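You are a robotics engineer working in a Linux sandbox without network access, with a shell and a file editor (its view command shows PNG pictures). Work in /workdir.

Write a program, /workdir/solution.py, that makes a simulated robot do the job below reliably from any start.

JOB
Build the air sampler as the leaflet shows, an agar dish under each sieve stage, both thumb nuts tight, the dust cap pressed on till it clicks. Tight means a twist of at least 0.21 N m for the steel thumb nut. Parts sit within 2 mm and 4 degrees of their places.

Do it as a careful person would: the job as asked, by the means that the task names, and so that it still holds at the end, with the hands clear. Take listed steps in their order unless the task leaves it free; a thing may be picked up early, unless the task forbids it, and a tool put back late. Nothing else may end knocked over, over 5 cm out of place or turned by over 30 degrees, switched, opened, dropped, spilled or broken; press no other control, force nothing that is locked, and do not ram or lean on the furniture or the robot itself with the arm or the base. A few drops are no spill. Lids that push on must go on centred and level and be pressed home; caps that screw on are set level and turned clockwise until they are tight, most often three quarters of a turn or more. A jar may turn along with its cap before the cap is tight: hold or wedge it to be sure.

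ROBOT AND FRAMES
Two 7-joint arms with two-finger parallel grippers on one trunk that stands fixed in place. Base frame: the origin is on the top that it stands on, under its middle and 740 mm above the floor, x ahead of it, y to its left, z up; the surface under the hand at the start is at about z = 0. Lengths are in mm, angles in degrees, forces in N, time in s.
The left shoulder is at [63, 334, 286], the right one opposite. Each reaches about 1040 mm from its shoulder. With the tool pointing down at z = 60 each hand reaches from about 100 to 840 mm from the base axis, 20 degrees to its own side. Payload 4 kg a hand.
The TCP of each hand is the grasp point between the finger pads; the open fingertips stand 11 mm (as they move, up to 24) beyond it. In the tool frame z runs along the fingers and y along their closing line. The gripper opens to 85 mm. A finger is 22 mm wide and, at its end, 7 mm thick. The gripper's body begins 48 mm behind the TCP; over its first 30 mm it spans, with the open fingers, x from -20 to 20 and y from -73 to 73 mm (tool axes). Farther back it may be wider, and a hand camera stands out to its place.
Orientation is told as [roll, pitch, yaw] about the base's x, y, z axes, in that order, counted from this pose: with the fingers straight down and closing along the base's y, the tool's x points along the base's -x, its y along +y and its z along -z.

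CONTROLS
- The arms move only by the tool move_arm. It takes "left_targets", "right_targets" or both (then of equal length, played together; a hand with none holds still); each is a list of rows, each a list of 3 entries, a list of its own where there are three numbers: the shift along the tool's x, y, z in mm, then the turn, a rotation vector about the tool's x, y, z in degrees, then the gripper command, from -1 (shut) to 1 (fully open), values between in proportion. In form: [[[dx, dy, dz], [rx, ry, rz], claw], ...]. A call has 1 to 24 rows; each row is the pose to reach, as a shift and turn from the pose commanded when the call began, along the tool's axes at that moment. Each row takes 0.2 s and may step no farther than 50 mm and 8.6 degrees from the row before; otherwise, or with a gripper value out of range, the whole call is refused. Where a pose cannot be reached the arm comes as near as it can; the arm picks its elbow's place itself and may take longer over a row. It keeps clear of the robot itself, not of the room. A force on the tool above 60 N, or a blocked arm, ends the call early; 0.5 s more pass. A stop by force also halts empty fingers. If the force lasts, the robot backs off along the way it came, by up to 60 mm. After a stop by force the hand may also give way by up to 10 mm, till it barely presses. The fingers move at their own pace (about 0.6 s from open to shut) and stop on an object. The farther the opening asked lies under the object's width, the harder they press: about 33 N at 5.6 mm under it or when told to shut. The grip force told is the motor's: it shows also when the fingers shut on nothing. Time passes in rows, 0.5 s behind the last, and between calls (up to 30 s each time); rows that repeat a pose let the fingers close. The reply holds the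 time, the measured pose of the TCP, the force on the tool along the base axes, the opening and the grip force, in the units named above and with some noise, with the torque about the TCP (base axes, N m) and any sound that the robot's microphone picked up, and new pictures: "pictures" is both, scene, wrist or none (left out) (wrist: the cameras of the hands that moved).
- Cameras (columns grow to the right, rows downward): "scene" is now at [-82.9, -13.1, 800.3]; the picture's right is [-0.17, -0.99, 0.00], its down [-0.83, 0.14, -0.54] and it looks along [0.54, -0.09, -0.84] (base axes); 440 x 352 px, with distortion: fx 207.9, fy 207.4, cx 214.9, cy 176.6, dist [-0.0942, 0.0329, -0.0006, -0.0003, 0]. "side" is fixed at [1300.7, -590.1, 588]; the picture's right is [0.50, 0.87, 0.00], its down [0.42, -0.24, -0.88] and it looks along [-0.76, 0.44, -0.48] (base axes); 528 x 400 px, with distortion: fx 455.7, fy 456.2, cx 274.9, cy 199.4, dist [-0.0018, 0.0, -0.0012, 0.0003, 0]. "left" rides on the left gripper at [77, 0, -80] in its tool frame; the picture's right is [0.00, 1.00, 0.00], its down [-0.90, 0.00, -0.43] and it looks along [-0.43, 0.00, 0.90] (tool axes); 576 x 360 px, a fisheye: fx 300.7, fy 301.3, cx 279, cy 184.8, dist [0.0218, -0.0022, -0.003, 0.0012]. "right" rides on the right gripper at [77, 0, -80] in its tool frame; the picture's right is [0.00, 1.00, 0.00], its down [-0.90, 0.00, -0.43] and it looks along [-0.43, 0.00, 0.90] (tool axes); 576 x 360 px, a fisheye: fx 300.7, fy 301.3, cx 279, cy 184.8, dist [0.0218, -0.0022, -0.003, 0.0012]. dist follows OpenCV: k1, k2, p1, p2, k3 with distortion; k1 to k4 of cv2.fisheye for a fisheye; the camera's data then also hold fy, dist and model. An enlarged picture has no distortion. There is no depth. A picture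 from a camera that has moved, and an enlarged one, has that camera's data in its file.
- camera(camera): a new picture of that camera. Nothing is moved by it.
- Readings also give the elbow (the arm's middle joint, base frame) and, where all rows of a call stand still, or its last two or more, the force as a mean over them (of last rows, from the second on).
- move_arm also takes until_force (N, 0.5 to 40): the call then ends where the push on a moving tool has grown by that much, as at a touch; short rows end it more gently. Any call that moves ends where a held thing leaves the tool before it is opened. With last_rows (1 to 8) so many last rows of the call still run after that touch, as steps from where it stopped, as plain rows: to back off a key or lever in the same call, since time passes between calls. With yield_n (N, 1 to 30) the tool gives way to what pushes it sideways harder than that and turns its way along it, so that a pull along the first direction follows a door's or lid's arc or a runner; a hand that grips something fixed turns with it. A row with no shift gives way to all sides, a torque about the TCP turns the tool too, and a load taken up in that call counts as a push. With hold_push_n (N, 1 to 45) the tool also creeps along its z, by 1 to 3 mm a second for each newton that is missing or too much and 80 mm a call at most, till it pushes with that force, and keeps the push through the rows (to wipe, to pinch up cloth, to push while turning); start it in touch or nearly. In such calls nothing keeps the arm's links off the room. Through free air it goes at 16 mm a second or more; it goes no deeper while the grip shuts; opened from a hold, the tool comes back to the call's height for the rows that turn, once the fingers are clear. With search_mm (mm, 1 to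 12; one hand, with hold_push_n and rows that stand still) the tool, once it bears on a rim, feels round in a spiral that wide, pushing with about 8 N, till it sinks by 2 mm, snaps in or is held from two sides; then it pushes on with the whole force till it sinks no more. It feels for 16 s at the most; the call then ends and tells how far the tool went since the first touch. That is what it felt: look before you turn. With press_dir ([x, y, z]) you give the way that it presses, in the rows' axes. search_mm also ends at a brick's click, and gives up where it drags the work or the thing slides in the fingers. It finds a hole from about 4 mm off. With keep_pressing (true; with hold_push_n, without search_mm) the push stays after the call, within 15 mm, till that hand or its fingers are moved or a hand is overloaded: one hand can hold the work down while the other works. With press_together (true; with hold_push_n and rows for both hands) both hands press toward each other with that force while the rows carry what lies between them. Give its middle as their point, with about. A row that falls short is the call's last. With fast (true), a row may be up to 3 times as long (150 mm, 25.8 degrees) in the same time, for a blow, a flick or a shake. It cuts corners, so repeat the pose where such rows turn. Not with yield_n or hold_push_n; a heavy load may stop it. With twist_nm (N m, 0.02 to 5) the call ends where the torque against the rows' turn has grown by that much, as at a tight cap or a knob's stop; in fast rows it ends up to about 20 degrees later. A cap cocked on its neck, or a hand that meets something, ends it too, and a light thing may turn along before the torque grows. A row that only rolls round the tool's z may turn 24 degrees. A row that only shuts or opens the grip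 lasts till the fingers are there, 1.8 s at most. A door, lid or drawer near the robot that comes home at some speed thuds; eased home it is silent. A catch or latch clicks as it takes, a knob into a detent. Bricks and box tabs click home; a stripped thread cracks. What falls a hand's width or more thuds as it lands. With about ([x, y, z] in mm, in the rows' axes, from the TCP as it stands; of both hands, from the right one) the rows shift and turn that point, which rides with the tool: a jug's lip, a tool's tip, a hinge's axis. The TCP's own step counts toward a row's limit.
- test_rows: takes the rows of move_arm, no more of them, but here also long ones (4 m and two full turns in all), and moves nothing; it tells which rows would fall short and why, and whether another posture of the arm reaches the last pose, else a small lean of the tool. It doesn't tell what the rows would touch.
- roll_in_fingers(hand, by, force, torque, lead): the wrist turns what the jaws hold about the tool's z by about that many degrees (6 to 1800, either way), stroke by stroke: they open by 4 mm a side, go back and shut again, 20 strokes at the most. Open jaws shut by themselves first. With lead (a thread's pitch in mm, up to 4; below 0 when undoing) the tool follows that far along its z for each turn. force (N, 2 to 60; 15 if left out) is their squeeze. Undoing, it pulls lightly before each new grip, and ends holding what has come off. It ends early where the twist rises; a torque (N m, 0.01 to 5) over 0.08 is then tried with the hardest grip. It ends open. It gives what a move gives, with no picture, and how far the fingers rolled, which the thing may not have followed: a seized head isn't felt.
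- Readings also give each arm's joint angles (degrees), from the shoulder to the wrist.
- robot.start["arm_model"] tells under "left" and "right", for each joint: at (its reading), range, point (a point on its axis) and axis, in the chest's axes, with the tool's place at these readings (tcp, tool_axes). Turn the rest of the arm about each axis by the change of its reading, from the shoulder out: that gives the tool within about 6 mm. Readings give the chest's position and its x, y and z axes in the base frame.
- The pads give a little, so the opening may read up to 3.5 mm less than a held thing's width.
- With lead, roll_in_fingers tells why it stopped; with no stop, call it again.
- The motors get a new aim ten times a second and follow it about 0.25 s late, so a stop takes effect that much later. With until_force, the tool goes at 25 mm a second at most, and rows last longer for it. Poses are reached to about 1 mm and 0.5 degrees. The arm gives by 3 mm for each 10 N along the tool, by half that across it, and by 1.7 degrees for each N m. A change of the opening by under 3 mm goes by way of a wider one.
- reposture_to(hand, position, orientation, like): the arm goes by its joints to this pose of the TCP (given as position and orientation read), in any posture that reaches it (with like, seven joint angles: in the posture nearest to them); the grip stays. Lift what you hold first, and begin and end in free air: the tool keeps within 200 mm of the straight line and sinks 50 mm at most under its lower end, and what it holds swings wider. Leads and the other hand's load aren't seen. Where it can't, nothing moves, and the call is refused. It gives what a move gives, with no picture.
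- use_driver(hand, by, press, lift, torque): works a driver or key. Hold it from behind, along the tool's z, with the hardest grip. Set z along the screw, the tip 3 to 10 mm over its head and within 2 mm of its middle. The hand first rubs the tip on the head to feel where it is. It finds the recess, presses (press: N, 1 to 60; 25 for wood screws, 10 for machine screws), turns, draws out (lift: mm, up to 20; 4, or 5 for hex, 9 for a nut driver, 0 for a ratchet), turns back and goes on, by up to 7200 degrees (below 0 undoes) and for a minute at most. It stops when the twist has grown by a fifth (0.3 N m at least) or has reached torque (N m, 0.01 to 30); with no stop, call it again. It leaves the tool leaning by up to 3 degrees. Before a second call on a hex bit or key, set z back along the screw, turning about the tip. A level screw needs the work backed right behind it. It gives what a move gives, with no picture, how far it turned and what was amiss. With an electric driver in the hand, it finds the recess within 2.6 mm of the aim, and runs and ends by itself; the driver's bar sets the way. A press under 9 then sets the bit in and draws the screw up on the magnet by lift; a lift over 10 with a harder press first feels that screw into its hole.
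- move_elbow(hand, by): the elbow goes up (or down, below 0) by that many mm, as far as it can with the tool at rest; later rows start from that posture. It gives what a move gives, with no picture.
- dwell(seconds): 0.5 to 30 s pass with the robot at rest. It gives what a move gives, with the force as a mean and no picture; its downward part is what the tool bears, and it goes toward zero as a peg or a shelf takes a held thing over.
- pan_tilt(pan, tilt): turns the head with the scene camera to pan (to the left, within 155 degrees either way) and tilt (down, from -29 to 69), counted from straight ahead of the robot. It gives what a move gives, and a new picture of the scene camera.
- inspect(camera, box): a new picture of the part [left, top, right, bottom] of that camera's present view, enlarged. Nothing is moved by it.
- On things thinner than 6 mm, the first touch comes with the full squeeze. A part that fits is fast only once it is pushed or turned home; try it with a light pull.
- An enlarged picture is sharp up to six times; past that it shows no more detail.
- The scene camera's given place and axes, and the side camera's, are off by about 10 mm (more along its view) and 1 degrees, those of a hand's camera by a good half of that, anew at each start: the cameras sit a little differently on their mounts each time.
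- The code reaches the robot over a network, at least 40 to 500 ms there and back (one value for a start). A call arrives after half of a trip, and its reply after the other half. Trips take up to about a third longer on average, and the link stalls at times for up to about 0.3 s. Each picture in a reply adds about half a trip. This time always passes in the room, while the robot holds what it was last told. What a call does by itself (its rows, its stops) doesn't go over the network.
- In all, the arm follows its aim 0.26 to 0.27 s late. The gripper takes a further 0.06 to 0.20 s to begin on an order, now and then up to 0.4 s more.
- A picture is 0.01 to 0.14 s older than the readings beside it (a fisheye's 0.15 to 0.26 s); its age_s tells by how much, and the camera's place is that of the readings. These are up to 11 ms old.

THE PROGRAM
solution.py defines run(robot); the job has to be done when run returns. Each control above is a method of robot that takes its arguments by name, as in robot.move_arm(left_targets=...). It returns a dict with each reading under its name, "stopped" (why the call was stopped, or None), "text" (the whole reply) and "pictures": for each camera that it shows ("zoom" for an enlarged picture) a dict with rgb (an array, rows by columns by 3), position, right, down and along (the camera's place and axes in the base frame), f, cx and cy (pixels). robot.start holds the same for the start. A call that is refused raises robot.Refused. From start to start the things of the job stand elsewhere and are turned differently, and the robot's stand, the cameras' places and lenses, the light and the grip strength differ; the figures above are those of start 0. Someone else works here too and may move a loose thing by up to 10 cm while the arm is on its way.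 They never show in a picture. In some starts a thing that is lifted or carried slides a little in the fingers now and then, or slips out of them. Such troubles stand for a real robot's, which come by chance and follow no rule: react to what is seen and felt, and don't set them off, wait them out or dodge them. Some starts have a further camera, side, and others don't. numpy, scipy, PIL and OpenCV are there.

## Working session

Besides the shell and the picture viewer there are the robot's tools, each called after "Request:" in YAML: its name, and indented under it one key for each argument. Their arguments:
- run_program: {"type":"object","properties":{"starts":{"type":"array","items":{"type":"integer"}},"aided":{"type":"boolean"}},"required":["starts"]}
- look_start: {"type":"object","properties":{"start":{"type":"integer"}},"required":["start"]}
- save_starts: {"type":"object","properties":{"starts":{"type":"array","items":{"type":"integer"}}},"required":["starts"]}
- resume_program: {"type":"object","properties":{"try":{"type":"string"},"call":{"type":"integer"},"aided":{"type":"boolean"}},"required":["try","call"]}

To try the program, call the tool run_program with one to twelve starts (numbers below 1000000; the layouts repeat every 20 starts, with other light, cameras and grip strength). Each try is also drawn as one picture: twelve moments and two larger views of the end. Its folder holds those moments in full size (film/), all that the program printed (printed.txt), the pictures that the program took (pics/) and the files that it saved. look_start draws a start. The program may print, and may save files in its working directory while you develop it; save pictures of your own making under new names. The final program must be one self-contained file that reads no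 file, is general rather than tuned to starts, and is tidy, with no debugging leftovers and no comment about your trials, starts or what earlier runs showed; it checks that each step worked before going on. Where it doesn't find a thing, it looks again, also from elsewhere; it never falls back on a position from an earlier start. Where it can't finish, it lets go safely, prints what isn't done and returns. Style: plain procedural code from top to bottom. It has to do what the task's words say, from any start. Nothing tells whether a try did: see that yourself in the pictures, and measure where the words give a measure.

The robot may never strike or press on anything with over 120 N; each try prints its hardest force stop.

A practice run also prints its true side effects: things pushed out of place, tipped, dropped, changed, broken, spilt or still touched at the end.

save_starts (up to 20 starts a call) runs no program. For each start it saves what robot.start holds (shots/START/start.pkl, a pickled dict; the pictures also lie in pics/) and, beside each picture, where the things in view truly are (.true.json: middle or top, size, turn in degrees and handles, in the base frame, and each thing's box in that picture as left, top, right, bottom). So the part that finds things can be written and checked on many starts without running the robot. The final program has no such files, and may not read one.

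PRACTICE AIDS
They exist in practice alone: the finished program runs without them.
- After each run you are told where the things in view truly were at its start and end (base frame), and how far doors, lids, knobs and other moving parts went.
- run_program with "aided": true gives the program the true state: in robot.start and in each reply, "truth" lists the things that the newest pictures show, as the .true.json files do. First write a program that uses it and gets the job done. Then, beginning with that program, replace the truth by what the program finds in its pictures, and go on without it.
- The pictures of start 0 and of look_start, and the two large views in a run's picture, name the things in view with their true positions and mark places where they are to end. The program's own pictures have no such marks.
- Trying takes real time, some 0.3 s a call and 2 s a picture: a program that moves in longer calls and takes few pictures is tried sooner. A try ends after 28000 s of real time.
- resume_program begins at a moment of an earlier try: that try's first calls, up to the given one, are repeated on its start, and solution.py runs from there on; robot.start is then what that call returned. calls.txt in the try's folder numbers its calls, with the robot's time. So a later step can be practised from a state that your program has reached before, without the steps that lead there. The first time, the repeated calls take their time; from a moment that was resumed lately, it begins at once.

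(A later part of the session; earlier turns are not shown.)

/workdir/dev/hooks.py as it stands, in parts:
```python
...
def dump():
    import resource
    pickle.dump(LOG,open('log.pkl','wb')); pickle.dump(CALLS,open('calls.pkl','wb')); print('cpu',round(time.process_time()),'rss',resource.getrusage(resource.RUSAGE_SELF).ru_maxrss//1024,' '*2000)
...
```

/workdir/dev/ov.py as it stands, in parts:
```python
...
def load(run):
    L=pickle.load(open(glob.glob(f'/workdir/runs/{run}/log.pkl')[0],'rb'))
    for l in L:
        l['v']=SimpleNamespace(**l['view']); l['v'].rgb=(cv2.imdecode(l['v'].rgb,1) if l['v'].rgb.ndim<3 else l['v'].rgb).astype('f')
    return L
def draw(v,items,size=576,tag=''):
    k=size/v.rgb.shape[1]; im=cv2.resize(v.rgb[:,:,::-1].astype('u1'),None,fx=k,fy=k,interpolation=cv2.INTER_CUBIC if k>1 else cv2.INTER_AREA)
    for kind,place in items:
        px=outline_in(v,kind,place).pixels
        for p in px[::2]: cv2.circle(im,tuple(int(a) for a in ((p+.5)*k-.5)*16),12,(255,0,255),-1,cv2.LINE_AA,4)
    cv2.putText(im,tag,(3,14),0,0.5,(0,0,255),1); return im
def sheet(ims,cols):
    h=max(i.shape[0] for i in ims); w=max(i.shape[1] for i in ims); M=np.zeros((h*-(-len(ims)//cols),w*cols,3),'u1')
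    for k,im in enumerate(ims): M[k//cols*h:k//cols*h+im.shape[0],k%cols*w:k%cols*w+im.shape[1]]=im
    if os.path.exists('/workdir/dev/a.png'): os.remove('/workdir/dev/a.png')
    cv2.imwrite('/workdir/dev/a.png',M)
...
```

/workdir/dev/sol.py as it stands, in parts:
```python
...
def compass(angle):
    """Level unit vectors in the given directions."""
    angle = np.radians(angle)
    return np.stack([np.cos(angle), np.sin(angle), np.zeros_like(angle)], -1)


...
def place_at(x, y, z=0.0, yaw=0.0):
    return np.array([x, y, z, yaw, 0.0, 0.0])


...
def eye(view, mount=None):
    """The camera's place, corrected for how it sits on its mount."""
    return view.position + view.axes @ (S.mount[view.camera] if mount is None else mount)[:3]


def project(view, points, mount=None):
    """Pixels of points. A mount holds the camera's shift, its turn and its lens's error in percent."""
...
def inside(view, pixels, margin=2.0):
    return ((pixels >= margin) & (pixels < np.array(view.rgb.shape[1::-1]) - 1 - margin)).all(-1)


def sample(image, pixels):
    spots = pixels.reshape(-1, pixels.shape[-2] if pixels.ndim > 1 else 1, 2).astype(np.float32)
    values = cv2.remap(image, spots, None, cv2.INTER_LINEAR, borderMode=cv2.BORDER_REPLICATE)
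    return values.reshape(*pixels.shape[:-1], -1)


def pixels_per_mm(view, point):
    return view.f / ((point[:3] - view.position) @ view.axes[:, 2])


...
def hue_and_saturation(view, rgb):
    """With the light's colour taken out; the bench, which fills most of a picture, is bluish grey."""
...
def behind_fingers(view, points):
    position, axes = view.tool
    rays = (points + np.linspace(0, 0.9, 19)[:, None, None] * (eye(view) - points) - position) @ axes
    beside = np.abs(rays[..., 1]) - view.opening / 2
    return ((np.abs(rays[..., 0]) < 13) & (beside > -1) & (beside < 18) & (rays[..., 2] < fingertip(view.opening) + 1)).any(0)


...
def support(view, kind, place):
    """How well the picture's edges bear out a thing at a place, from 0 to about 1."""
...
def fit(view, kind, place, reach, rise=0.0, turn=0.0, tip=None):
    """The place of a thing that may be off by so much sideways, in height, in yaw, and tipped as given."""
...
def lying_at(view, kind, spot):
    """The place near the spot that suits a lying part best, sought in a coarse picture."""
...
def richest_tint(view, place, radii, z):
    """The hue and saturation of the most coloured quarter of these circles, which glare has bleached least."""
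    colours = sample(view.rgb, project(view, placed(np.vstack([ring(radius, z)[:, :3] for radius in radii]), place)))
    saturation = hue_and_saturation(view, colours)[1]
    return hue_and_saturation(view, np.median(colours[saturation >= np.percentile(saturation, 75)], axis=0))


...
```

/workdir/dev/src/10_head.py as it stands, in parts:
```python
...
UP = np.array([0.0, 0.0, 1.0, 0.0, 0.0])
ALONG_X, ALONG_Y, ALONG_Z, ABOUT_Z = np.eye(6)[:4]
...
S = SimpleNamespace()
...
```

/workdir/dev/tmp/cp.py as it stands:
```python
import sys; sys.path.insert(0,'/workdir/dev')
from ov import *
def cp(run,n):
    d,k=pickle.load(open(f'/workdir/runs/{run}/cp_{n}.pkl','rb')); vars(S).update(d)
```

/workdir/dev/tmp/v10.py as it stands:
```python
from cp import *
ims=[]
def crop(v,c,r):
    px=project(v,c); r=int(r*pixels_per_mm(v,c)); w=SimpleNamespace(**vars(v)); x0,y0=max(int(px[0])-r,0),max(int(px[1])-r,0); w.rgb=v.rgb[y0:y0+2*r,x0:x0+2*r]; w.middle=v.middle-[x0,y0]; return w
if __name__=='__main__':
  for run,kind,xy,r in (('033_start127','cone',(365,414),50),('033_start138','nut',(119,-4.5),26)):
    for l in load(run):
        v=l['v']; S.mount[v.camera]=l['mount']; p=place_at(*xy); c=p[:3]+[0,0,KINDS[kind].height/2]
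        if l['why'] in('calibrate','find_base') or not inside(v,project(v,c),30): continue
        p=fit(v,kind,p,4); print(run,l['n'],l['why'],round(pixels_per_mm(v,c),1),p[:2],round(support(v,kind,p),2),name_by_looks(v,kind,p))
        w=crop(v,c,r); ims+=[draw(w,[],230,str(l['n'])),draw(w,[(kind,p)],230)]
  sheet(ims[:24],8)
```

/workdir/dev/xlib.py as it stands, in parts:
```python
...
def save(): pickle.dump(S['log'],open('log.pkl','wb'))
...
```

```bash
cd /workdir/dev/tmp; ls ../../runs/*/log.pkl | wc -l; cat > c1.py <<'EOF'
from cp import *
from v10 import crop
import re
D=[]
for f in sorted(glob.glob('/workdir/runs/0[23]*/log.pkl')):
    run=f.split('/')[-2]
    try: L=pickle.load(open(f,'rb'))
    except Exception: continue
    for l in L:
        if l['why'] not in('close_up','take_stock','find_stray') or 'truth' not in l: continue
        v=SimpleNamespace(**l['view']); S.mount[v.camera]=l['mount']; dec=False
        for t in l['truth']:
            if 'dish' not in t['name'] or t['centre'][2]>19: continue
            tilt=t.get('tilt',0); st='up' if tilt<3 and t['centre'][2]<7.5 else 'down' if tilt>176 and t['centre'][2]<7.5 else 'side' if abs(tilt-90)<3 else None
            if st is None: continue
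            if not dec: v.rgb=cv2.imdecode(v.rgb,1).astype('f'); dec=True
            c=np.array(t['centre'],float)
            if not inside(v,project(v,c),int(22*pixels_per_mm(v,c))) or behind_fingers(v,c[None])[0]: continue
            if st=='up' and l['why']!='close_up' and np.linalg.norm(l['target'][:2]-c[:2])>30 and np.random.rand()>0.25: continue
            w=crop(v,c,36); w.rgb=w.rgb.astype('u1').copy(); w.light=np.median(v.rgb[::8,::8].reshape(-1,3),0)
            D.append(dict(run=run,n=l['n'],why=l['why'],st=st,c=c,v=vars(w),mount=l['mount'],yaw=t.get('yaw'),t=t))
pickle.dump(D,open('/workdir/dev/tmp/dishes.pkl','wb'))
from collections import Counter; print(Counter((d['st'],d['why']) for d in D)); print(Counter((d['st'],d['run']) for d in D if d['st']!='up')); print([d['t'] for d in D if d['st']=='side'][0])
EOF
python c1.py; cat > c2.py <<'EOF'
from cp import *
D=pickle.load(open('/workdir/dev/tmp/dishes.pkl','rb')); ims=[]
def V(d):
    v=SimpleNamespace(**d['v']); v.rgb=v.rgb.astype('f'); S.mount[v.camera]=d['mount']; return v
if __name__=='__main__':
  for st in('up','down','side'):
    E=[d for d in D if d['st']==st and d['why']=='close_up']; E=[E[i] for i in np.linspace(0,len(E)-1,7).astype(int)]
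    ims+=[draw(V(d),[],230,d['run'][-3:]+' '+str(d['n'])+' '+st) for d in E]
  sheet(ims,7)
EOF
python c2.py
```

```text
87
Counter({('up', 'take_stock'): 485, ('up', 'close_up'): 294, ('side', 'close_up'): 14, ('down', 'close_up'): 11, ('up', 'find_stray'): 8, ('down', 'take_stock'): 6, ('down', 'find_stray'): 4, ('side', 'find_stray'): 4})
Counter({('side', '032_start119'): 5, ('side', '035_start150'): 5, ('down', '035_start173'): 5, ('down', '031_start109'): 4, ('down', '030_start81'): 3, ('down', '032_start119'): 3, ('down', '035_start150'): 3, ('side', '035_start156'): 3, ('down', '035_start156'): 3, ('side', '031_start109'): 2, ('side', '035_start173'): 2, ('side', '030_start81'): 1})
{'name': 'agar dish', 'centre': [316.0, 171.0, 18.0], 'size': [35.0, 35.0, 13.0], 'yaw': -149.0, 'tilt': 90, 'foot_top_z': [-6.0, 42.0]}
```

View /workdir/dev/a.png

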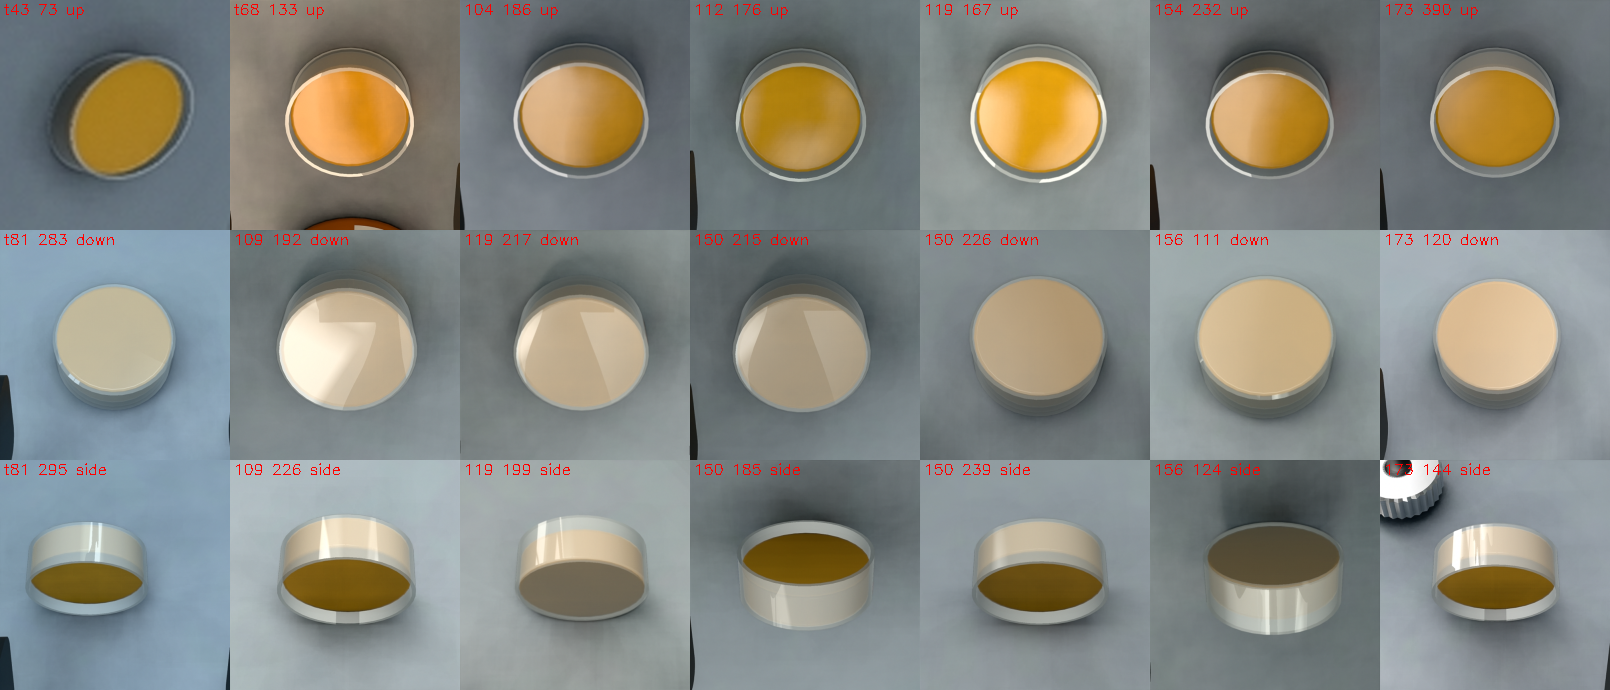

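```bash
cd /workdir/dev/tmp; cat > c3.py <<'EOF'
from c2 import *
R=[]
for d in D:
    v=V(d); p=place_at(*d['c'][:2])
    if d['st']=='side':
        q=lying_at(v,'lying dish',p[:3]); o=fit(v,'lying dish',q+180*ABOUT_Z,3,turn=4)
        toward=(eye(v)-q[:3])@compass(q[3])/np.linalg.norm(eye(v)-q[:3]); face=q[:3]+17.5*UP[:3]+np.sign(toward)*4.5*compass(q[3])
        col=np.median(sample(v.rgb,project(v,face+np.linspace(-10,10,21)[:,None]*compass(q[3]+90))),0)
        print(d['run'][-3:],d['n'],d['why'],round(pixels_per_mm(v,p),1),'sup',round(support(v,'lying dish',q),2),round(support(v,'lying dish',o),2),'under toward',round(toward,2),'sat',np.round(hue_and_saturation(v,col),2))
        continue
    a=fit(v,'dish',p,3); b=fit(v,'upturned dish',p,3)
    R.append((d['st']=='up',pixels_per_mm(v,p),support(v,'dish',a),support(v,'upturned dish',b),richest_tint(v,a,(8,11,13.5,15.5),10)[1],richest_tint(v,b,np.array([.2,.4,.6])*17.5,6.5)[1],d['why']=='close_up'))
R=np.array(R,float); np.save('/workdir/dev/tmp/R.npy',R)
for up in(1,0):
  for cl in(1,0):
    r=R[(R[:,0]==up)&(R[:,6]==cl)&(R[:,2:4].max(1)>0.5)]; print('up',up,'close',cl,len(r))
    for nm,x in(('s_up',r[:,2]),('s_dn',r[:,3]),('diff',r[:,2]-r[:,3]),('rich',r[:,4]),('rich_in',r[:,5])): print('  ',nm,np.percentile(x,[0,1,5,25,50,75,95,100]))
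r=R[(R[:,2:4].max(1)>0.5)&((R[:,4]<0.5)|(R[:,0]==0))]; print(r[np.lexsort((r[:,4],r[:,0]))][:,[0,1,2,3,4,6]].round(2).tolist())
EOF
python c3.py
```

```text
t81 295 close_up 8.2 sup 0.57 0.51 under toward -0.43 sat [39.82  0.8 ]
109 215 close_up 8.2 sup 0.54 0.44 under toward 0.44 sat [38.6   0.36]
109 226 close_up 8.2 sup 0.65 0.56 under toward -0.47 sat [42.5   0.87]Traceback (most recent call last):
  File "/workdir/dev/tmp/c3.py", line 12, in <module>
    R.append((d['st']=='up',pixels_per_mm(v,p),support(v,'dish',a),support(v,'upturned dish',b),richest_tint(v,a,(8,11,13.5,15.5),10)[1],richest_tint(v,b,np.array([.2,.4,.6])*17.5,6.5)[1],d['why']=='close_up'))
                                                                                                ~~~~~~~~~~~~^^^^^^^^^^^^^^^^^^^^^^^^^
  File "/workdir/dev/sol.py", line 1035, in richest_tint
    colours = sample(view.rgb, project(view, placed(np.vstack([ring(radius, z)[:, :3] for radius in radii]), place)))
  File "/workdir/dev/sol.py", line 679, in sample
    values = cv2.remap(image, spots, None, cv2.INTER_LINEAR, borderMode=cv2.BORDER_REPLICATE)
cv2.error: OpenCV(4.12.0) /io/opencv/modules/imgproc/src/imgwarp.cpp:694: error: (-215:Assertion failed) !ssize.empty() in function 'remapBilinear'
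```

```bash
cd /workdir/dev/tmp; python - <<'EOF'
s=open('c2.py').read()
s=s.replace("; ims=[]\n","; ims=[]\nD=[d for d in D if min(d['v']['rgb'].shape[:2])>20]\n_h=sol.hue_and_saturation\ndef hue_and_saturation(v,rgb): return _h(SimpleNamespace(rgb=v.light[None,None]),rgb)\nsol.hue_and_saturation=hue_and_saturation\n",1)
open('c2.py','w').write(s)
EOF
python c3.py
```

```text
t81 295 close_up 8.2 sup 0.57 0.51 under toward -0.43 sat [39.82  0.8 ]
109 215 close_up 8.2 sup 0.54 0.44 under toward 0.44 sat [38.6   0.36]
109 226 close_up 8.2 sup 0.65 0.56 under toward -0.47 sat [42.5   0.87]
119 180 find_stray 2.2 sup 0.57 0.53 under toward -0.33 sat [41.93  0.81]
119 182 find_stray 2.2 sup 0.51 0.45 under toward -0.2 sat [59.29  0.05]
119 186 close_up 8.1 sup 0.66 0.65 under toward -0.47 sat [43.44  0.92]
119 199 close_up 8.2 sup 0.56 0.48 under toward 0.45 sat [45.33  0.17]
119 242 close_up 8.2 sup 0.63 0.59 under toward -0.45 sat [43.42  0.82]
150 180 find_stray 2.4 sup 0.49 0.45 under toward -0.15 sat [57.92  0.05]
150 182 find_stray 2.2 sup 0.59 0.56 under toward -0.33 sat [41.55  0.85]
150 185 close_up 8.1 sup 0.56 0.5 under toward -0.46 sat [43.2   0.95]
150 197 close_up 8.2 sup 0.52 0.46 under toward 0.46 sat [45.24  0.2 ]
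150 239 close_up 8.2 sup 0.62 0.54 under toward -0.45 sat [42.53  0.83]
156 81 close_up 8.3 sup 0.51 0.4 under toward 0.46 sat [41.19  0.22]
156 124 close_up 8.1 sup 0.52 0.44 under toward 0.45 sat [40.57  0.35]
156 136 close_up 8.2 sup 0.61 0.54 under toward -0.46 sat [42.07  0.88]
173 131 close_up 7.9 sup 0.63 0.56 under toward 0.5 sat [39.07  0.28]
173 144 close_up 8.2 sup 0.59 0.53 under toward -0.43 sat [43.    0.88]
up 1 close 1 287
   s_up [0.5  0.58 0.68 0.73 0.77 0.81 0.84 0.86]
   s_dn [0.48 0.61 0.68 0.75 0.76 0.78 0.8  0.83]
   diff [-0.09 -0.08 -0.06 -0.02  0.    0.04  0.09  0.15]
   rich [0.34 0.49 0.63 0.8  0.86 0.9  0.94 0.96]
   rich_in [0.29 0.37 0.5  0.73 0.85 0.9  0.94 0.97]
up 1 close 0 468
   s_up [0.53 0.64 0.69 0.72 0.74 0.76 0.8  0.85]
   s_dn [0.53 0.65 0.67 0.69 0.71 0.74 0.79 0.84]
   diff [-0.1  -0.04 -0.02  0.01  0.02  0.04  0.05  0.06]
   rich [0.22 0.32 0.4  0.58 0.75 0.83 0.89 0.96]
   rich_in [0.21 0.3  0.37 0.56 0.76 0.83 0.9  0.96]
up 0 close 1 11
   s_up [0.41 0.42 0.43 0.45 0.47 0.5  0.51 0.51]
   s_dn [0.53 0.53 0.54 0.57 0.59 0.61 0.64 0.65]
   diff [-0.2  -0.2  -0.18 -0.13 -0.11 -0.1  -0.07 -0.06]
   rich [0.2  0.2  0.2  0.22 0.25 0.27 0.28 0.28]
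   rich_in [0.19 0.19 0.2  0.22 0.24 0.26 0.27 0.28]
up 0 close 0 10
   s_up [0.54 0.55 0.55 0.58 0.64 0.65 0.69 0.7 ]
   s_dn [0.64 0.64 0.65 0.69 0.71 0.73 0.74 0.74]
   diff [-0.14 -0.14 -0.14 -0.11 -0.08 -0.07 -0.02  0.  ]
   rich [0.12 0.12 0.13 0.22 0.27 0.3  0.33 0.33]
   rich_in [0.12 0.12 0.13 0.18 0.27 0.3  0.33 0.33]
[[0.0, 2.72, 0.58, 0.72, 0.12, 0.0], [0.0, 2.72, 0.56, 0.68, 0.15, 0.0], [0.0, 8.63, 0.5, 0.59, 0.2, 1.0], [0.0, 8.64, 0.45, 0.65, 0.21, 1.0], [0.0, 8.63, 0.48, 0.62, 0.22, 1.0], [0.0, 2.03, 0.65, 0.74, 0.22, 0.0], [0.0, 8.64, 0.49, 0.61, 0.23, 1.0], [0.0, 2.04, 0.65, 0.73, 0.23, 0.0], [0.0, 8.59, 0.51, 0.61, 0.24, 1.0], [0.0, 8.61, 0.46, 0.61, 0.25, 1.0], [0.0, 8.55, 0.51, 0.57, 0.25, 1.0], [0.0, 8.72, 0.47, 0.57, 0.26, 1.0], [0.0, 2.02, 0.67, 0.74, 0.27, 0.0], [0.0, 8.71, 0.47, 0.57, 0.27, 1.0], [0.0, 0.86, 0.7, 0.7, 0.28, 0.0], [0.0, 8.66, 0.41, 0.53, 0.28, 1.0], [0.0, 8.71, 0.44, 0.55, 0.28, 1.0], [0.0, 1.47, 0.6, 0.64, 0.29, 0.0], [0.0, 2.06, 0.54, 0.68, 0.3, 0.0], [0.0, 1.69, 0.63, 0.71, 0.33, 0.0], [0.0, 1.36, 0.65, 0.72, 0.33, 0.0], [1.0, 0.86, 0.67, 0.69, 0.22, 0.0], [1.0, 0.86, 0.78, 0.8, 0.27, 0.0], [1.0, 0.86, 0.73, 0.73, 0.29, 0.0], [1.0, 0.86, 0.68, 0.72, 0.31, 0.0], [1.0, 0.86, 0.77, 0.78, 0.31, 0.0], [1.0, 0.86, 0.69, 0.7, 0.33, 0.0], [1.0, 0.91, 0.68, 0.69, 0.33, 0.0], [1.0, 0.86, 0.71, 0.71, 0.33, 0.0], [1.0, 8.49, 0.8, 0.79, 0.34, 1.0], [1.0, 0.87, 0.75, 0.78, 0.35, 0.0], [1.0, 0.87, 0.72, 0.72, 0.35, 0.0], [1.0, 0.87, 0.74, 0.73, 0.35, 0.0], [1.0, 0.86, 0.75, 0.77, 0.36, 0.0], [1.0, 2.09, 0.73, 0.7, 0.37, 0.0], [1.0, 0.87, 0.67, 0.68, 0.37, 0.0], [1.0, 0.86, 0.69, 0.7, 0.38, 0.0], [1.0, 0.86, 0.7, 0.7, 0.38, 0.0], [1.0, 0.87, 0.67, 0.68, 0.38, 0.0], [1.0, 2.08, 0.73, 0.71, 0.39, 0.0], [1.0, 0.86, 0.82, 0.77, 0.39, 0.0], [1.0, 0.86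, 0.72, 0.71, 0.39, 0.0], [1.0, 2.44, 0.79, 0.77, 0.39, 0.0], [1.0, 1.41, 0.7, 0.71, 0.39, 0.0], [1.0, 2.09, 0.74, 0.73, 0.4, 0.0], [1.0, 0.86, 0.77, 0.81, 0.4, 0.0], [1.0, 0.87, 0.71, 0.71, 0.4, 0.0], [1.0, 0.86, 0.75, 0.79, 0.4, 0.0], [1.0, 2.07, 0.76, 0.71, 0.4, 0.0], [1.0, 0.87, 0.68, 0.67, 0.4, 0.0], [1.0, 2.09, 0.74, 0.74, 0.41, 0.0], [1.0, 0.86, 0.7, 0.71, 0.41, 0.0], [1.0, 0.86, 0.79, 0.79, 0.41, 0.0], [1.0, 2.08, 0.72, 0.7, 0.41, 0.0], [1.0, 0.86, 0.78, 0.78, 0.41, 0.0], [1.0, 2.42, 0.79, 0.78, 0.41, 0.0], [1.0, 2.11, 0.74, 0.73, 0.42, 0.0], [1.0, 0.86, 0.74, 0.73, 0.42, 0.0], [1.0, 0.86, 0.73, 0.72, 0.42, 0.0], [1.0, 0.86, 0.75, 0.74, 0.42, 0.0], [1.0, 0.87, 0.7, 0.68, 0.42, 0.0], [1.0, 0.86, 0.7, 0.7, 0.42, 0.0], [1.0, 0.87, 0.69, 0.69, 0.43, 0.0], [1.0, 2.09, 0.73, 0.73, 0.43, 0.0], [1.0, 0.86, 0.65, 0.67, 0.43, 0.0], [1.0, 1.69, 0.66, 0.63, 0.43, 0.0], [1.0, 0.86, 0.82, 0.81, 0.44, 0.0], [1.0, 0.86, 0.81, 0.8, 0.44, 0.0], [1.0, 0.86, 0.78, 0.76, 0.44, 0.0], [1.0, 2.04, 0.74, 0.72, 0.45, 0.0], [1.0, 2.08, 0.74, 0.71, 0.45, 0.0], [1.0, 0.86, 0.69, 0.68, 0.45, 0.0], [1.0, 2.31, 0.76, 0.77, 0.45, 0.0], [1.0, 8.58, 0.75, 0.75, 0.45, 1.0], [1.0, 2.08, 0.71, 0.69, 0.45, 0.0], [1.0, 0.86, 0.69, 0.66, 0.45, 0.0], [1.0, 2.08, 0.76, 0.72, 0.45, 0.0], [1.0, 0.86, 0.74, 0.74, 0.46, 0.0], [1.0, 0.86, 0.81, 0.78, 0.46, 0.0], [1.0, 0.86, 0.71, 0.7, 0.46, 0.0], [1.0, 0.86, 0.84, 0.83, 0.46, 0.0], [1.0, 0.86, 0.79, 0.8, 0.46, 0.0], [1.0, 2.06, 0.75, 0.72, 0.47, 0.0], [1.0, 8.58, 0.77, 0.7, 0.47, 1.0], [1.0, 0.66, 0.67, 0.68, 0.47, 0.0], [1.0, 0.87, 0.72, 0.7, 0.47, 0.0], [1.0, 2.06, 0.74, 0.71, 0.47, 0.0], [1.0, 0.87, 0.7, 0.71, 0.47, 0.0], [1.0, 0.87, 0.71, 0.72, 0.47, 0.0], [1.0, 0.87, 0.69, 0.72, 0.48, 0.0], [1.0, 2.09, 0.74, 0.71, 0.48, 0.0], [1.0, 2.09, 0.71, 0.69, 0.48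, 0.0], [1.0, 0.99, 0.74, 0.75, 0.48, 0.0], [1.0, 2.08, 0.74, 0.69, 0.49, 0.0], [1.0, 2.11, 0.72, 0.69, 0.49, 0.0], [1.0, 0.86, 0.64, 0.66, 0.49, 0.0], [1.0, 2.08, 0.74, 0.69, 0.5, 0.0], [1.0, 2.02, 0.74, 0.7, 0.5, 0.0], [1.0, 0.86, 0.84, 0.82, 0.5, 0.0], [1.0, 2.47, 0.74, 0.76, 0.5, 0.0], [1.0, 2.24, 0.64, 0.71, 0.5, 1.0]]
```

```bash
cd /workdir/dev; wc -l src/*.py; cat build.sh; cat src/10_head.py
```

```text
  111 src/10_head.py
  234 src/20_geom.py
  282 src/30_move.py
  489 src/40_see.py
  306 src/50_stock.py
  239 src/60_handle.py
  275 src/70_build.py
   59 src/90_run.py
 1995 total
#!/bin/bash
cd /workdir; cat dev/src/*.py > dev/sol.py; cat dev/sol.py ${1:+dev/hooks.py dev/$1} > solution.py; python3 -m py_compile solution.py && wc -l dev/sol.py; python3 -m pyflakes dev/sol.py 2>/dev/null
"""Builds the air sampler: dishes and sieve stages, inlet cone, yoke, thumb nuts, dust cap.

Lengths are in mm and angles in degrees. A pose of a hand is [x, y, z, heading, lean]: the TCP,
the compass direction of the hand's camera, and how far the fingers lean out in that direction.
A place of a thing is [x, y, z, yaw, tip_x, tip_y]: the middle of its underside, its turn about
the vertical, and how far it is tipped about the base's x and y.
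"""
from collections import namedtuple
from itertools import islice, product
from types import SimpleNamespace

import cv2
import numpy as np
from scipy.optimize import least_squares
from scipy.spatial import Delaunay
from scipy.spatial.transform import Rotation

HANDS = ("left", "right")
SIDE = {"left": 1, "right": -1}
SHOULDER = {"left": np.array([60.0, 330.0, 286.0]), "right": np.array([60.0, -330.0, 286.0])}
UPPER_ARM, FOREARM, WRIST_TO_TCP = 420.8, 314.3, 309.4
TOOL_DOWN = np.diag([-1.0, 1.0, -1.0])
CAMERA_IN_TOOL = np.array([77.0, 0.0, -80.0])
CAMERA_PITCH = 25.5
# The hand's palm, cable box, camera and camera housing, each by two corners in the tool frame.
HAND_BOXES = np.array([[(-20, -22, -78), (20, 22, -48)], [(-54, -15, -120), (-34, 15, -80)],
                       [(60, -14, -120), (98, 14, -80)], [(36, -46, -165), (78, 46, -143)]], float)
LOOK_BACK = 115.0
AMPLE_ROOM, TIGHT_ROOM = 22.0, 8.0
RIGHTING_LEAN, LEAST_LEAN = 58.0, -38.0
UP = np.array([0.0, 0.0, 1.0, 0.0, 0.0])
ALONG_X, ALONG_Y, ALONG_Z, ABOUT_Z = np.eye(6)[:4]

# The steps of the leaflet, from the base upward.
COLOURS = ("blue", "green", "yellow", "orange", "red")
STEPS = [name for colour in COLOURS for name in ("dish", colour)] + ["cone", "yoke", "nut", "nut", "cap"]

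# The sampler's base: its plate, the seat of the first stage, and the two tie rods.
PLATE_HALF, PLATE_TOP = (95.0, 50.0), 8.0
SEAT_Z, SPIGOT, STAGE_PITCH = 30.0, 5.0, 21.0
ROD_OFFSET, COLLAR_Z, NUT_Z, STUD_Z = 65.0, 165.5, 175.5, 184.0
SEATED_TWIST, TIGHT_TWIST, FIRM_TWIST = 0.1, 0.21, 0.33

# Per kind of part: outer radius, height, width between the pads, the fingertips' height above its underside
# as a rule and in a cramped spot, half of its straight length, and the least support that shows it.
Kind = namedtuple("Kind", "radius height width grip high_grip half_length least")
KINDS = {
    "dish": Kind(17.5, 13.0, 35.0, 6.5, 8.0, 0.0, 0.55),
    "stage": Kind(27.0, 26.0, 54.0, 4.0, 10.0, 0.0, 0.42),
    "cone": Kind(27.0, 56.0, 16.0, 33.0, 33.0, 0.0, 0.45),
    "yoke": Kind(17.0, 10.0, 34.0, 1.8, 5.0, 82.0, 0.45),
    "nut": Kind(14.0, 15.0, 28.0, 3.0, 10.0, 0.0, 0.55),
    "cap": Kind(12.0, 16.0, 23.5, 3.0, 10.0, 0.0, 0.5),
}

# Round things in section, over the top and back underneath: each corner's radius, height, and how clearly it shows.
SECTIONS = {
    "dish": [(0, 10, 0), (15.8, 10, 0), (16.4, 9.2, 1), (16.47, 12.8, 1), (17.5, 12.8, 1), (17.47, 0.4, 1),
             (16.6, 0, 1), (0, 0, 0)],
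    "stage": [(0, 21, 0), (18.06, 21, 0.5), (18.06, 25, 1), (19, 26, 1), (21.8, 26, 1), (22.8, 25, 1), (22.8, 21, 0.5),
              (26.2, 21, 0), (26.7, 20.5, 1), (26.7, 0.1, 1), (24.2, 0, 0.5), (23.2, 0.9, 1), (23.2, 16.5, 1), (0, 16.5, 0)],
    "seat": [(0, 30, 0), (18.06, 30, 0.5), (18.06, 33.9, 1), (19, 35, 1), (21.9, 35.1, 1), (22.9, 34.1, 1), (22.9, 30, 0.5),
             (27.7, 30.2, 1), (30.8, 26.8, 1), (30.8, 8, 0.5), (0, 8, 0)],
    "cone": [(5.4, 30, 0), (5.4, 55, 1), (5.9, 56, 1), (7, 56, 1), (7.95, 55, 1), (8, 30, 0.5), (13.95, 30, 1),
             (26.85, 12, 1), (26.8, 0, 1), (24.2, 0, 1), (23.2, 0.9, 0.5), (23.2, 8, 0), (20.8, 8, 1)],
    "cap": [(0, 16, 0), (11, 16, 1), (11.8, 14.8, 1), (11.75, 0.2, 1), (8.8, 0, 1), (8.1, 0.8, 0.5), (8.1, 12, 0.5), (0, 12, 0)],
    "nut": [(4.4, 14.7, 1), (5, 14.8, 1), (12.96, 14.9, 1), (13.85, 14, 0), (13.85, 5, 0), (12.96, 3.9, 1), (8.3, 3.9, 0),
            (8.3, 0, 1), (5.1, 0, 1), (4.45, 1.1, 1)],
}
# Oblong things as half length, half width and height, and the circles by which round ones are sought.
OBLONGS = {"yoke": (81.65, 16.9, 10.0), "base": (94.45, 49.45, 7.0)}
TOP_RINGS = {
    "dish": [(16.5, 13.0), (17.5, 13.0)],
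    "stage": [(18.1, 25.0), (19.0, 26.0), (21.8, 26.0), (22.8, 25.0), (26.5, 21.0)],
    "cone": [(14.0, 30.0), (5.5, 56.0), (7.5, 56.0)],
    "nut": [(13.2, 15.0), (4.5, 15.0)],
    "cap": [(11.4, 16.0)],
    "upturned dish": [(16.6, 13.0), (17.5, 13.0)],
    "upturned stage": [(23.2, 25.0), (26.7, 26.0)],
    "upturned nut": [(13.2, 11.0), (8.3, 15.0), (4.8, 15.0)],
    "upturned cap": [(8.5, 16.0), (11.75, 16.0)],
}

STAGE_HUES = {"blue": 215.0, "green": 140.0, "yellow": 52.0, "orange": 27.0, "red": 2.0}
# The coloured drawings on the leaflet: colour, and place along and up its leaning sheet.
LEAFLET_SPOTS = (("blue", -33, 228), ("green", 101, 228), ("yellow", -168, 139), ("orange", -33, 140), ("red", 102, 140))
LEAFLET_SLOPE = 63.0
BENCH_TINT = np.array([0.92, 1.0, 1.05])
FAINT_EDGE = 5.0
EDGE_ERROR = 0.2
CLEAR_SUPPORT = 0.45

S = SimpleNamespace()


class Setback(Exception):
    """A step went wrong in a way that allows another attempt."""


class Blocked(Setback):
    """No clear way was found, and nothing has moved."""


class FellShort(Setback):
    """The arm touched nothing, but could not reach its pose."""


class Hopeless(Exception):
    """Further attempts are of no use."""
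```

```bash
cd /workdir/dev; cat src/50_stock.py
```

```text
# ---------------------------------------------------------------- taking stock

def use(hand):
    """Gets the other arm out of this one's way."""
    for other in HANDS:
        if other != hand:
            park(other)


def hidden(view, point, things):
    sight = eye(view) - point
    ray = point + np.arange(2.0, min(np.linalg.norm(sight) - 60, 300), 4.0)[:, None] * sight / np.linalg.norm(sight)
    return distances(ray, np.array(things)).min() < 0


def top_of(thing):
    return placed(UP[:3] * KINDS[thing.kind].height, thing.place)


def loose_parts():
    return [part for part in S.parts if not part.fitted]


def on_bench(part):
    return part.place[2] == 0


def standing(part):
    return on_bench(part) and part.kind not in TOPPLED


def certainty(part):
    return part.score - KINDS[part.kind].least


def doubtful(part):
    return certainty(part) < 0.08


def overlap(one, other):
    """Whether two things would stand in one another."""
    return any(distances(top_of(a)[None] * [1, 1, 0], np.array(part_obstacles(b))).min() < 0.6 * KINDS[a.kind].radius
               for a, b in ((one, other), (other, one)))


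def kinds_sought():
    """A part is sought upturned once one of its kind has fallen, and lying only while that one is missing."""
    return [kind for kind in KINDS if kind not in TOPPLED or any(
        upright_kind(part.kind) == upright_kind(kind) and (part.name in missing() or not lying(kind)) for part in S.fallen)]


def parts_in(view, centre, half):
    """The parts that the view shows on the bench; of two claims on one spot the stronger stands."""
    fixed = obstacles(view.camera, loose_parts())
    claims = [seen for kind in kinds_sought() for seen in sightings(view, kind, centre, half, 3 if kind == "yoke" else 7)
              if seen.score > KINDS[kind].least and not hidden(view, top_of(seen), fixed)
              and distances(top_of(seen)[None], fixed).min() > 0.3 * KINDS[kind].radius]
    kept = []
    for seen in sorted(claims, key=certainty, reverse=True):
        if not any(overlap(seen, other) or hidden(view, top_of(seen), part_obstacles(other))
                   or hidden(view, top_of(other), part_obstacles(seen)) for other in kept):
            kept.append(seen)
    return kept


def take_stock(hand, centre, radius):
    """Takes a picture round the centre and brings the list of loose parts up to date with it.

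    Only a close picture can tell that a part is gone, or overrule a clearer sighting.
    """
    centre = np.r_[centre[:2], 0.0]
    view = zoom(hand, centre, radius)
    close, unseen = radius < 160, loose_parts()
    for seen in parts_in(view, centre, radius):
        rivals = [part for part in loose_parts() if overlap(part, seen)]
        unseen = [part for part in unseen if not overlap(part, seen)]
        if close or all(certainty(part) < certainty(seen) for part in rivals):
            for part in rivals:
                forget(part)
            part = next((part for part in rivals if part.name == seen.name), SimpleNamespace(fitted=False, failures=0))
            part.kind, part.name, part.place, part.score = seen.kind, seen.name, seen.place, seen.score
            S.parts.append(part)
            if not doubtful(part):
                S.bench.append(part.place[:2])
    for part in unseen if close else []:
        top = top_of(part)
        in_view = (np.abs(top - centre)[:2].max() < radius - 5 and inside(view, project(view, top), 50)
                   and not behind_fingers(view, top[None])[0] and not hidden(view, top, obstacles(hand, [part])))
        if in_view and support(view, part.kind, part.place) < 0.7 * KINDS[part.kind].least:
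            forget(part)


def known(part):
    return any(other is part for other in S.parts)


def forget(part):
    S.parts = [other for other in S.parts if other is not part]


def lose_track(part):
    """Has the next recovery look for the part round where it was last."""
    forget(part)
    S.stray = part


def surplus(name):
    """How many more parts of this name are listed than the sampler takes."""
    return [part.name for part in S.parts + [held.part for held in S.held.values() if held]].count(name) - STEPS.count(name)


def missing():
    return [name for name in sorted(set(STEPS)) if surplus(name) < 0]


def bench_spots(hand, around, shift=0.0):
    """The middles of the pictures that cover this hand's side of the bench, the nearest first."""
    spots = [np.array([x + shift, SIDE[hand] * (y + shift), 0.0]) for x in (40, 360, 680, 980) for y in (90, 400)]
    return sorted(spots, key=lambda spot: np.linalg.norm(spot[:2] - around[:2]))


def find_leaflet():
    height, width = np.shape(S.lens["scene"]["rgb"])[:2]
    best = (0.0, None)
    for pan, tilt in ((0, 69), (0, 45), (50, 60), (-50, 60), (140, 69), (-140, 69)):
        note(S.robot.pan_tilt(pan=pan, tilt=tilt))
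        best = max(best, leaflet_in(enlarge("scene", (0, 0, width, height))), key=lambda found: found[0])
        if best[0] > 0.25:
            break
    if best[0] < 0.15:
        raise Setback("the leaflet is nowhere to be seen")
    S.leaflet = best[1]


def look_closer_at_leaflet(hand):
    middle = S.leaflet[:3] + 80 * compass(S.leaflet[3] + 90) + 160 * UP[:3]
    if np.linalg.norm(middle - S.base[:3]) < 420 and middle[0] > 0 and go_and_view(hand, middle, (380, 460)):
        score, place = leaflet_in(zoom(hand, middle, 260))
        if score > 0.25 and np.linalg.norm(place[:2] - S.leaflet[:2]) < 60:
            S.leaflet = place


def base_in(view, centre, half):
    """The base's place as this view alone tells it, or None."""
    def fitted_base(place):
        changes = changes_along((ALONG_X, 7, 1), (ALONG_Y, 7, 1), (towards_eye(view, place), 24, 3), (ABOUT_Z, 1.5, 0.75))
        return refine([view], "base", best_of(view, "base", place, changes), (3, 3, 8, 1, 1, 1), (2.5, 1.5, 1.0))

    for place in likely_places(view, "base", centre, half, 3):
        if not hidden(view, place[:3], leaflet_obstacles()):
            place = fitted_base(fitted_base(place))
            if support(view, "base", place) > 0.63:
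                return place
    return None


def find_base():
    for shift in (0.0, -150.0):
        for hand in reversed(HANDS):
            use(hand)
            for spot in bench_spots(hand, np.array([380.0, 0.0]), shift):
                if go_and_view(hand, spot, (480, 600, 720)):
                    place = base_in(zoom(hand, spot, 300), spot, 300)
                    if place is not None:
                        S.base = place_at(*place[:2], yaw=place[3])
                        return
    raise Setback("the sampler's base is nowhere to be seen")


def adjust_camera(hand, matches):
    """Solves for the camera's mount and the base's place from the edges matched in several views."""
    expected = np.r_[np.zeros(7), S.base[:2], 0.0, S.base[3]]
    spread = np.array([8, 8, 8, 1, 1, 1, 0.3, 30, 30, 0.05, 5])

    def residuals(values):
        gaps = [misfit(match, place_at(*values[7:]), values[:7]) for match in matches]
        return np.concatenate(gaps + [(values - expected) / spread])

    def rough(values):
        return np.sign(residuals(values)) * np.sqrt(np.expm1(np.minimum(residuals(values) ** 2, 50)))

    values = np.r_[S.mount[hand], S.base[:4]]
    for function in (rough, residuals):
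        values = least_squares(function, values, x_scale=spread, max_nfev=40).x
    S.mount[hand], S.base = values[:7], place_at(*values[7:])


def calibrate(hand):
    """Finds how the hand's camera sits on its mount, by looking at the base from several sides."""
    outward, views, matches = bearing(S.base[:3] - SHOULDER[hand]), [], []
    for turn, lean, aside, span in ((-115, 0, 0, 330), (-40, 25, 120, 400), (-40, 25, -120, 400),
                                    (20, 0, 0, 330), (50, 40, 0, 400), (115, 0, 0, 330)):
        target = S.base[:3] + aside * compass(outward + turn + 90)
        if go_and_view(hand, target, (span, span + 70, span + 140), outward + turn, lean):
            view = zoom(hand, S.base, 135)
            place = base_in(view, S.base, 35)
            if place is not None:
                place[3] = S.base[3] + wrap(2 * (place[3] - S.base[3])) / 2
                views.append(view)
                matches.append(edge_matches(view, "base", place, 1.0))
    if len(views) < 4:
        raise Setback(f"the {hand} camera does not see the base from enough sides")
    adjust_camera(hand, matches)
    for window in (2.5, 1.2):
        S.calibration[hand] = [edge_matches(view, "base", S.base, window) for view in views]
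        adjust_camera(hand, S.calibration[hand])


def calibrate_close_up(hand):
    """Adds views of the base's ring from where the parts will be held."""
    matches = S.calibration[hand]
    for heading in building_headings(hand)[::-1]:
        travel(hand, np.r_[S.base[:2], 72.0, heading, 0.0], 66.0)
        view = zoom(hand, S.base[:3] + (SEAT_Z + SPIGOT) * UP[:3], 42)
        place = fit(view, "seat", S.base, 5.0, 6.0)
        if support(view, "seat", place) > 0.4:
            matches.append(edge_matches(view, "seat", place, 0.4))
    adjust_camera(hand, matches)


def search(hand, shift=0.0):
    """Looks over the hand's side of the bench until no part is missing. One too many of a name may be the missing one."""
    use(hand)
    if hand not in S.calibration:
        base = S.base
        try:
            calibrate(hand)
        finally:
            S.base = base
    for spot in bench_spots(hand, S.base, shift):
        if missing() and go_and_view(hand, spot, (450, 560, 700)):
            take_stock(hand, spot, 290)
    for part in sorted(loose_parts(), key=certainty):
        if missing() and surplus(part.name) > 0 and go_and_view(hand, part.place, (260, 320, 380)):
            take_stock(hand, part.place, 150)


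def search_everywhere(name=None):
    """Searches with both hands, and again from elsewhere, until the named part (or every part) is known."""
    rounds = product((0.0, -160.0, 80.0), sorted(HANDS, key=lambda hand: hand != S.builder))
    for shift, hand in sorted(rounds, key=lambda turn: not outer_side_open(turn[1])):
        if missing() if name is None else name in missing():
            try:
                search(hand, shift)
            except Setback as setback:
                print(setback)


def search_near(hand, place):
    """Looks for a missing part round the place where it was last, closely at first."""
    spot = np.r_[place[:2], 0.0]
    for radius, ranges in ((150, (260, 320, 380)), (290, (450, 560, 700))):
        if missing() and go_and_view(hand, spot, ranges):
            take_stock(hand, spot, radius)


def fallen_in(views, part, kind):
    """How well two views show a fallen part as this kind, and where: flat on the bench, or resting on something."""
    size, things = KINDS[kind], obstacles(views[0].camera, [part])
    twins = [other.place for other in S.parts if other.name == part.name]

    def plausible(view, place):
        rim = placed(np.array([0.0, 0.7 * size.radius, size.height]), place)
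        under, top = distances(np.array([place[:3], rim]), things).min(1)
        borne = place[2] == 0 or place[2] > -2 and under < max(size.radius, size.half_length) + 6
        new = all(np.linalg.norm(place[:3] - twin[:3]) > 18 for twin in twins)
        return borne and top > -2 and new and name_by_looks(view, kind, place) == part.name

    found = [(0.0, None)]
    for view, other in (views, views[::-1]):
        claims = [place for z in np.arange(0.0, 1 if lying(kind) else part.place[2] + 8, 8)
                  for place in likely_places(view, kind, np.r_[part.place[:2], z], 80.0, 3) if plausible(view, place)]
        for claim in sorted(claims, key=lambda place: -support(view, kind, place))[:4]:
            if claim[2] == 0:
                flat = [fit(either, kind, claim, 2.0, turn=2.0 * (size.half_length > 0)) for either in views]
                found.append((np.mean([support(either, kind, place) for either, place in zip(views, flat)]), np.mean(flat, 0)))
            if not lying(kind):
                place = fit_freely(view, other, kind, claim)
                found.append((plausible(view, place) * np.mean([support(either, kind, place) for either in views]) - 0.02, place))
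    score, place = max(found, key=lambda claim: claim[0])
    return SimpleNamespace(kind=kind, place=place, score=score)


def find_stray():
    """Looks from two sides for the part that has fallen: right under where it was, lower down, then farther afield."""
    part = S.stray
    S.fallen.append(part)
    hand = min(S.calibration, key=lambda hand: np.linalg.norm(S.aim[hand][:3] - part.place[:3]))
    outward, size = bearing(part.place[:3] - SHOULDER[hand]), max(KINDS[part.kind].half_length, 30.0)
    use(hand)
    for z in sorted({max(part.place[2] - 25, 0.0), 0.0}, reverse=True):
        spot = np.r_[part.place[:2], z]
        views = [zoom(hand, spot, 70 + size) for turn in (-65, 65)
                 if go_and_view(hand, spot, (240, 290, 350), outward + turn)]
        if len(views) < 2:
            continue
        seen = max((fallen_in(views, part, kind) for kind in lies_of(part.kind)), key=certainty)
        if certainty(seen) > 0.03:
            flat = seen.place[2] < 2.5 and np.hypot(*seen.place[4:]) < 4
            part.kind, part.place = seen.kind, place_at(*seen.place[:2], yaw=seen.place[3]) if flat else seen.place
            S.parts, S.stray = S.parts + [part], None
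            return
    S.stray = None
    search_near(hand, part.place)
```

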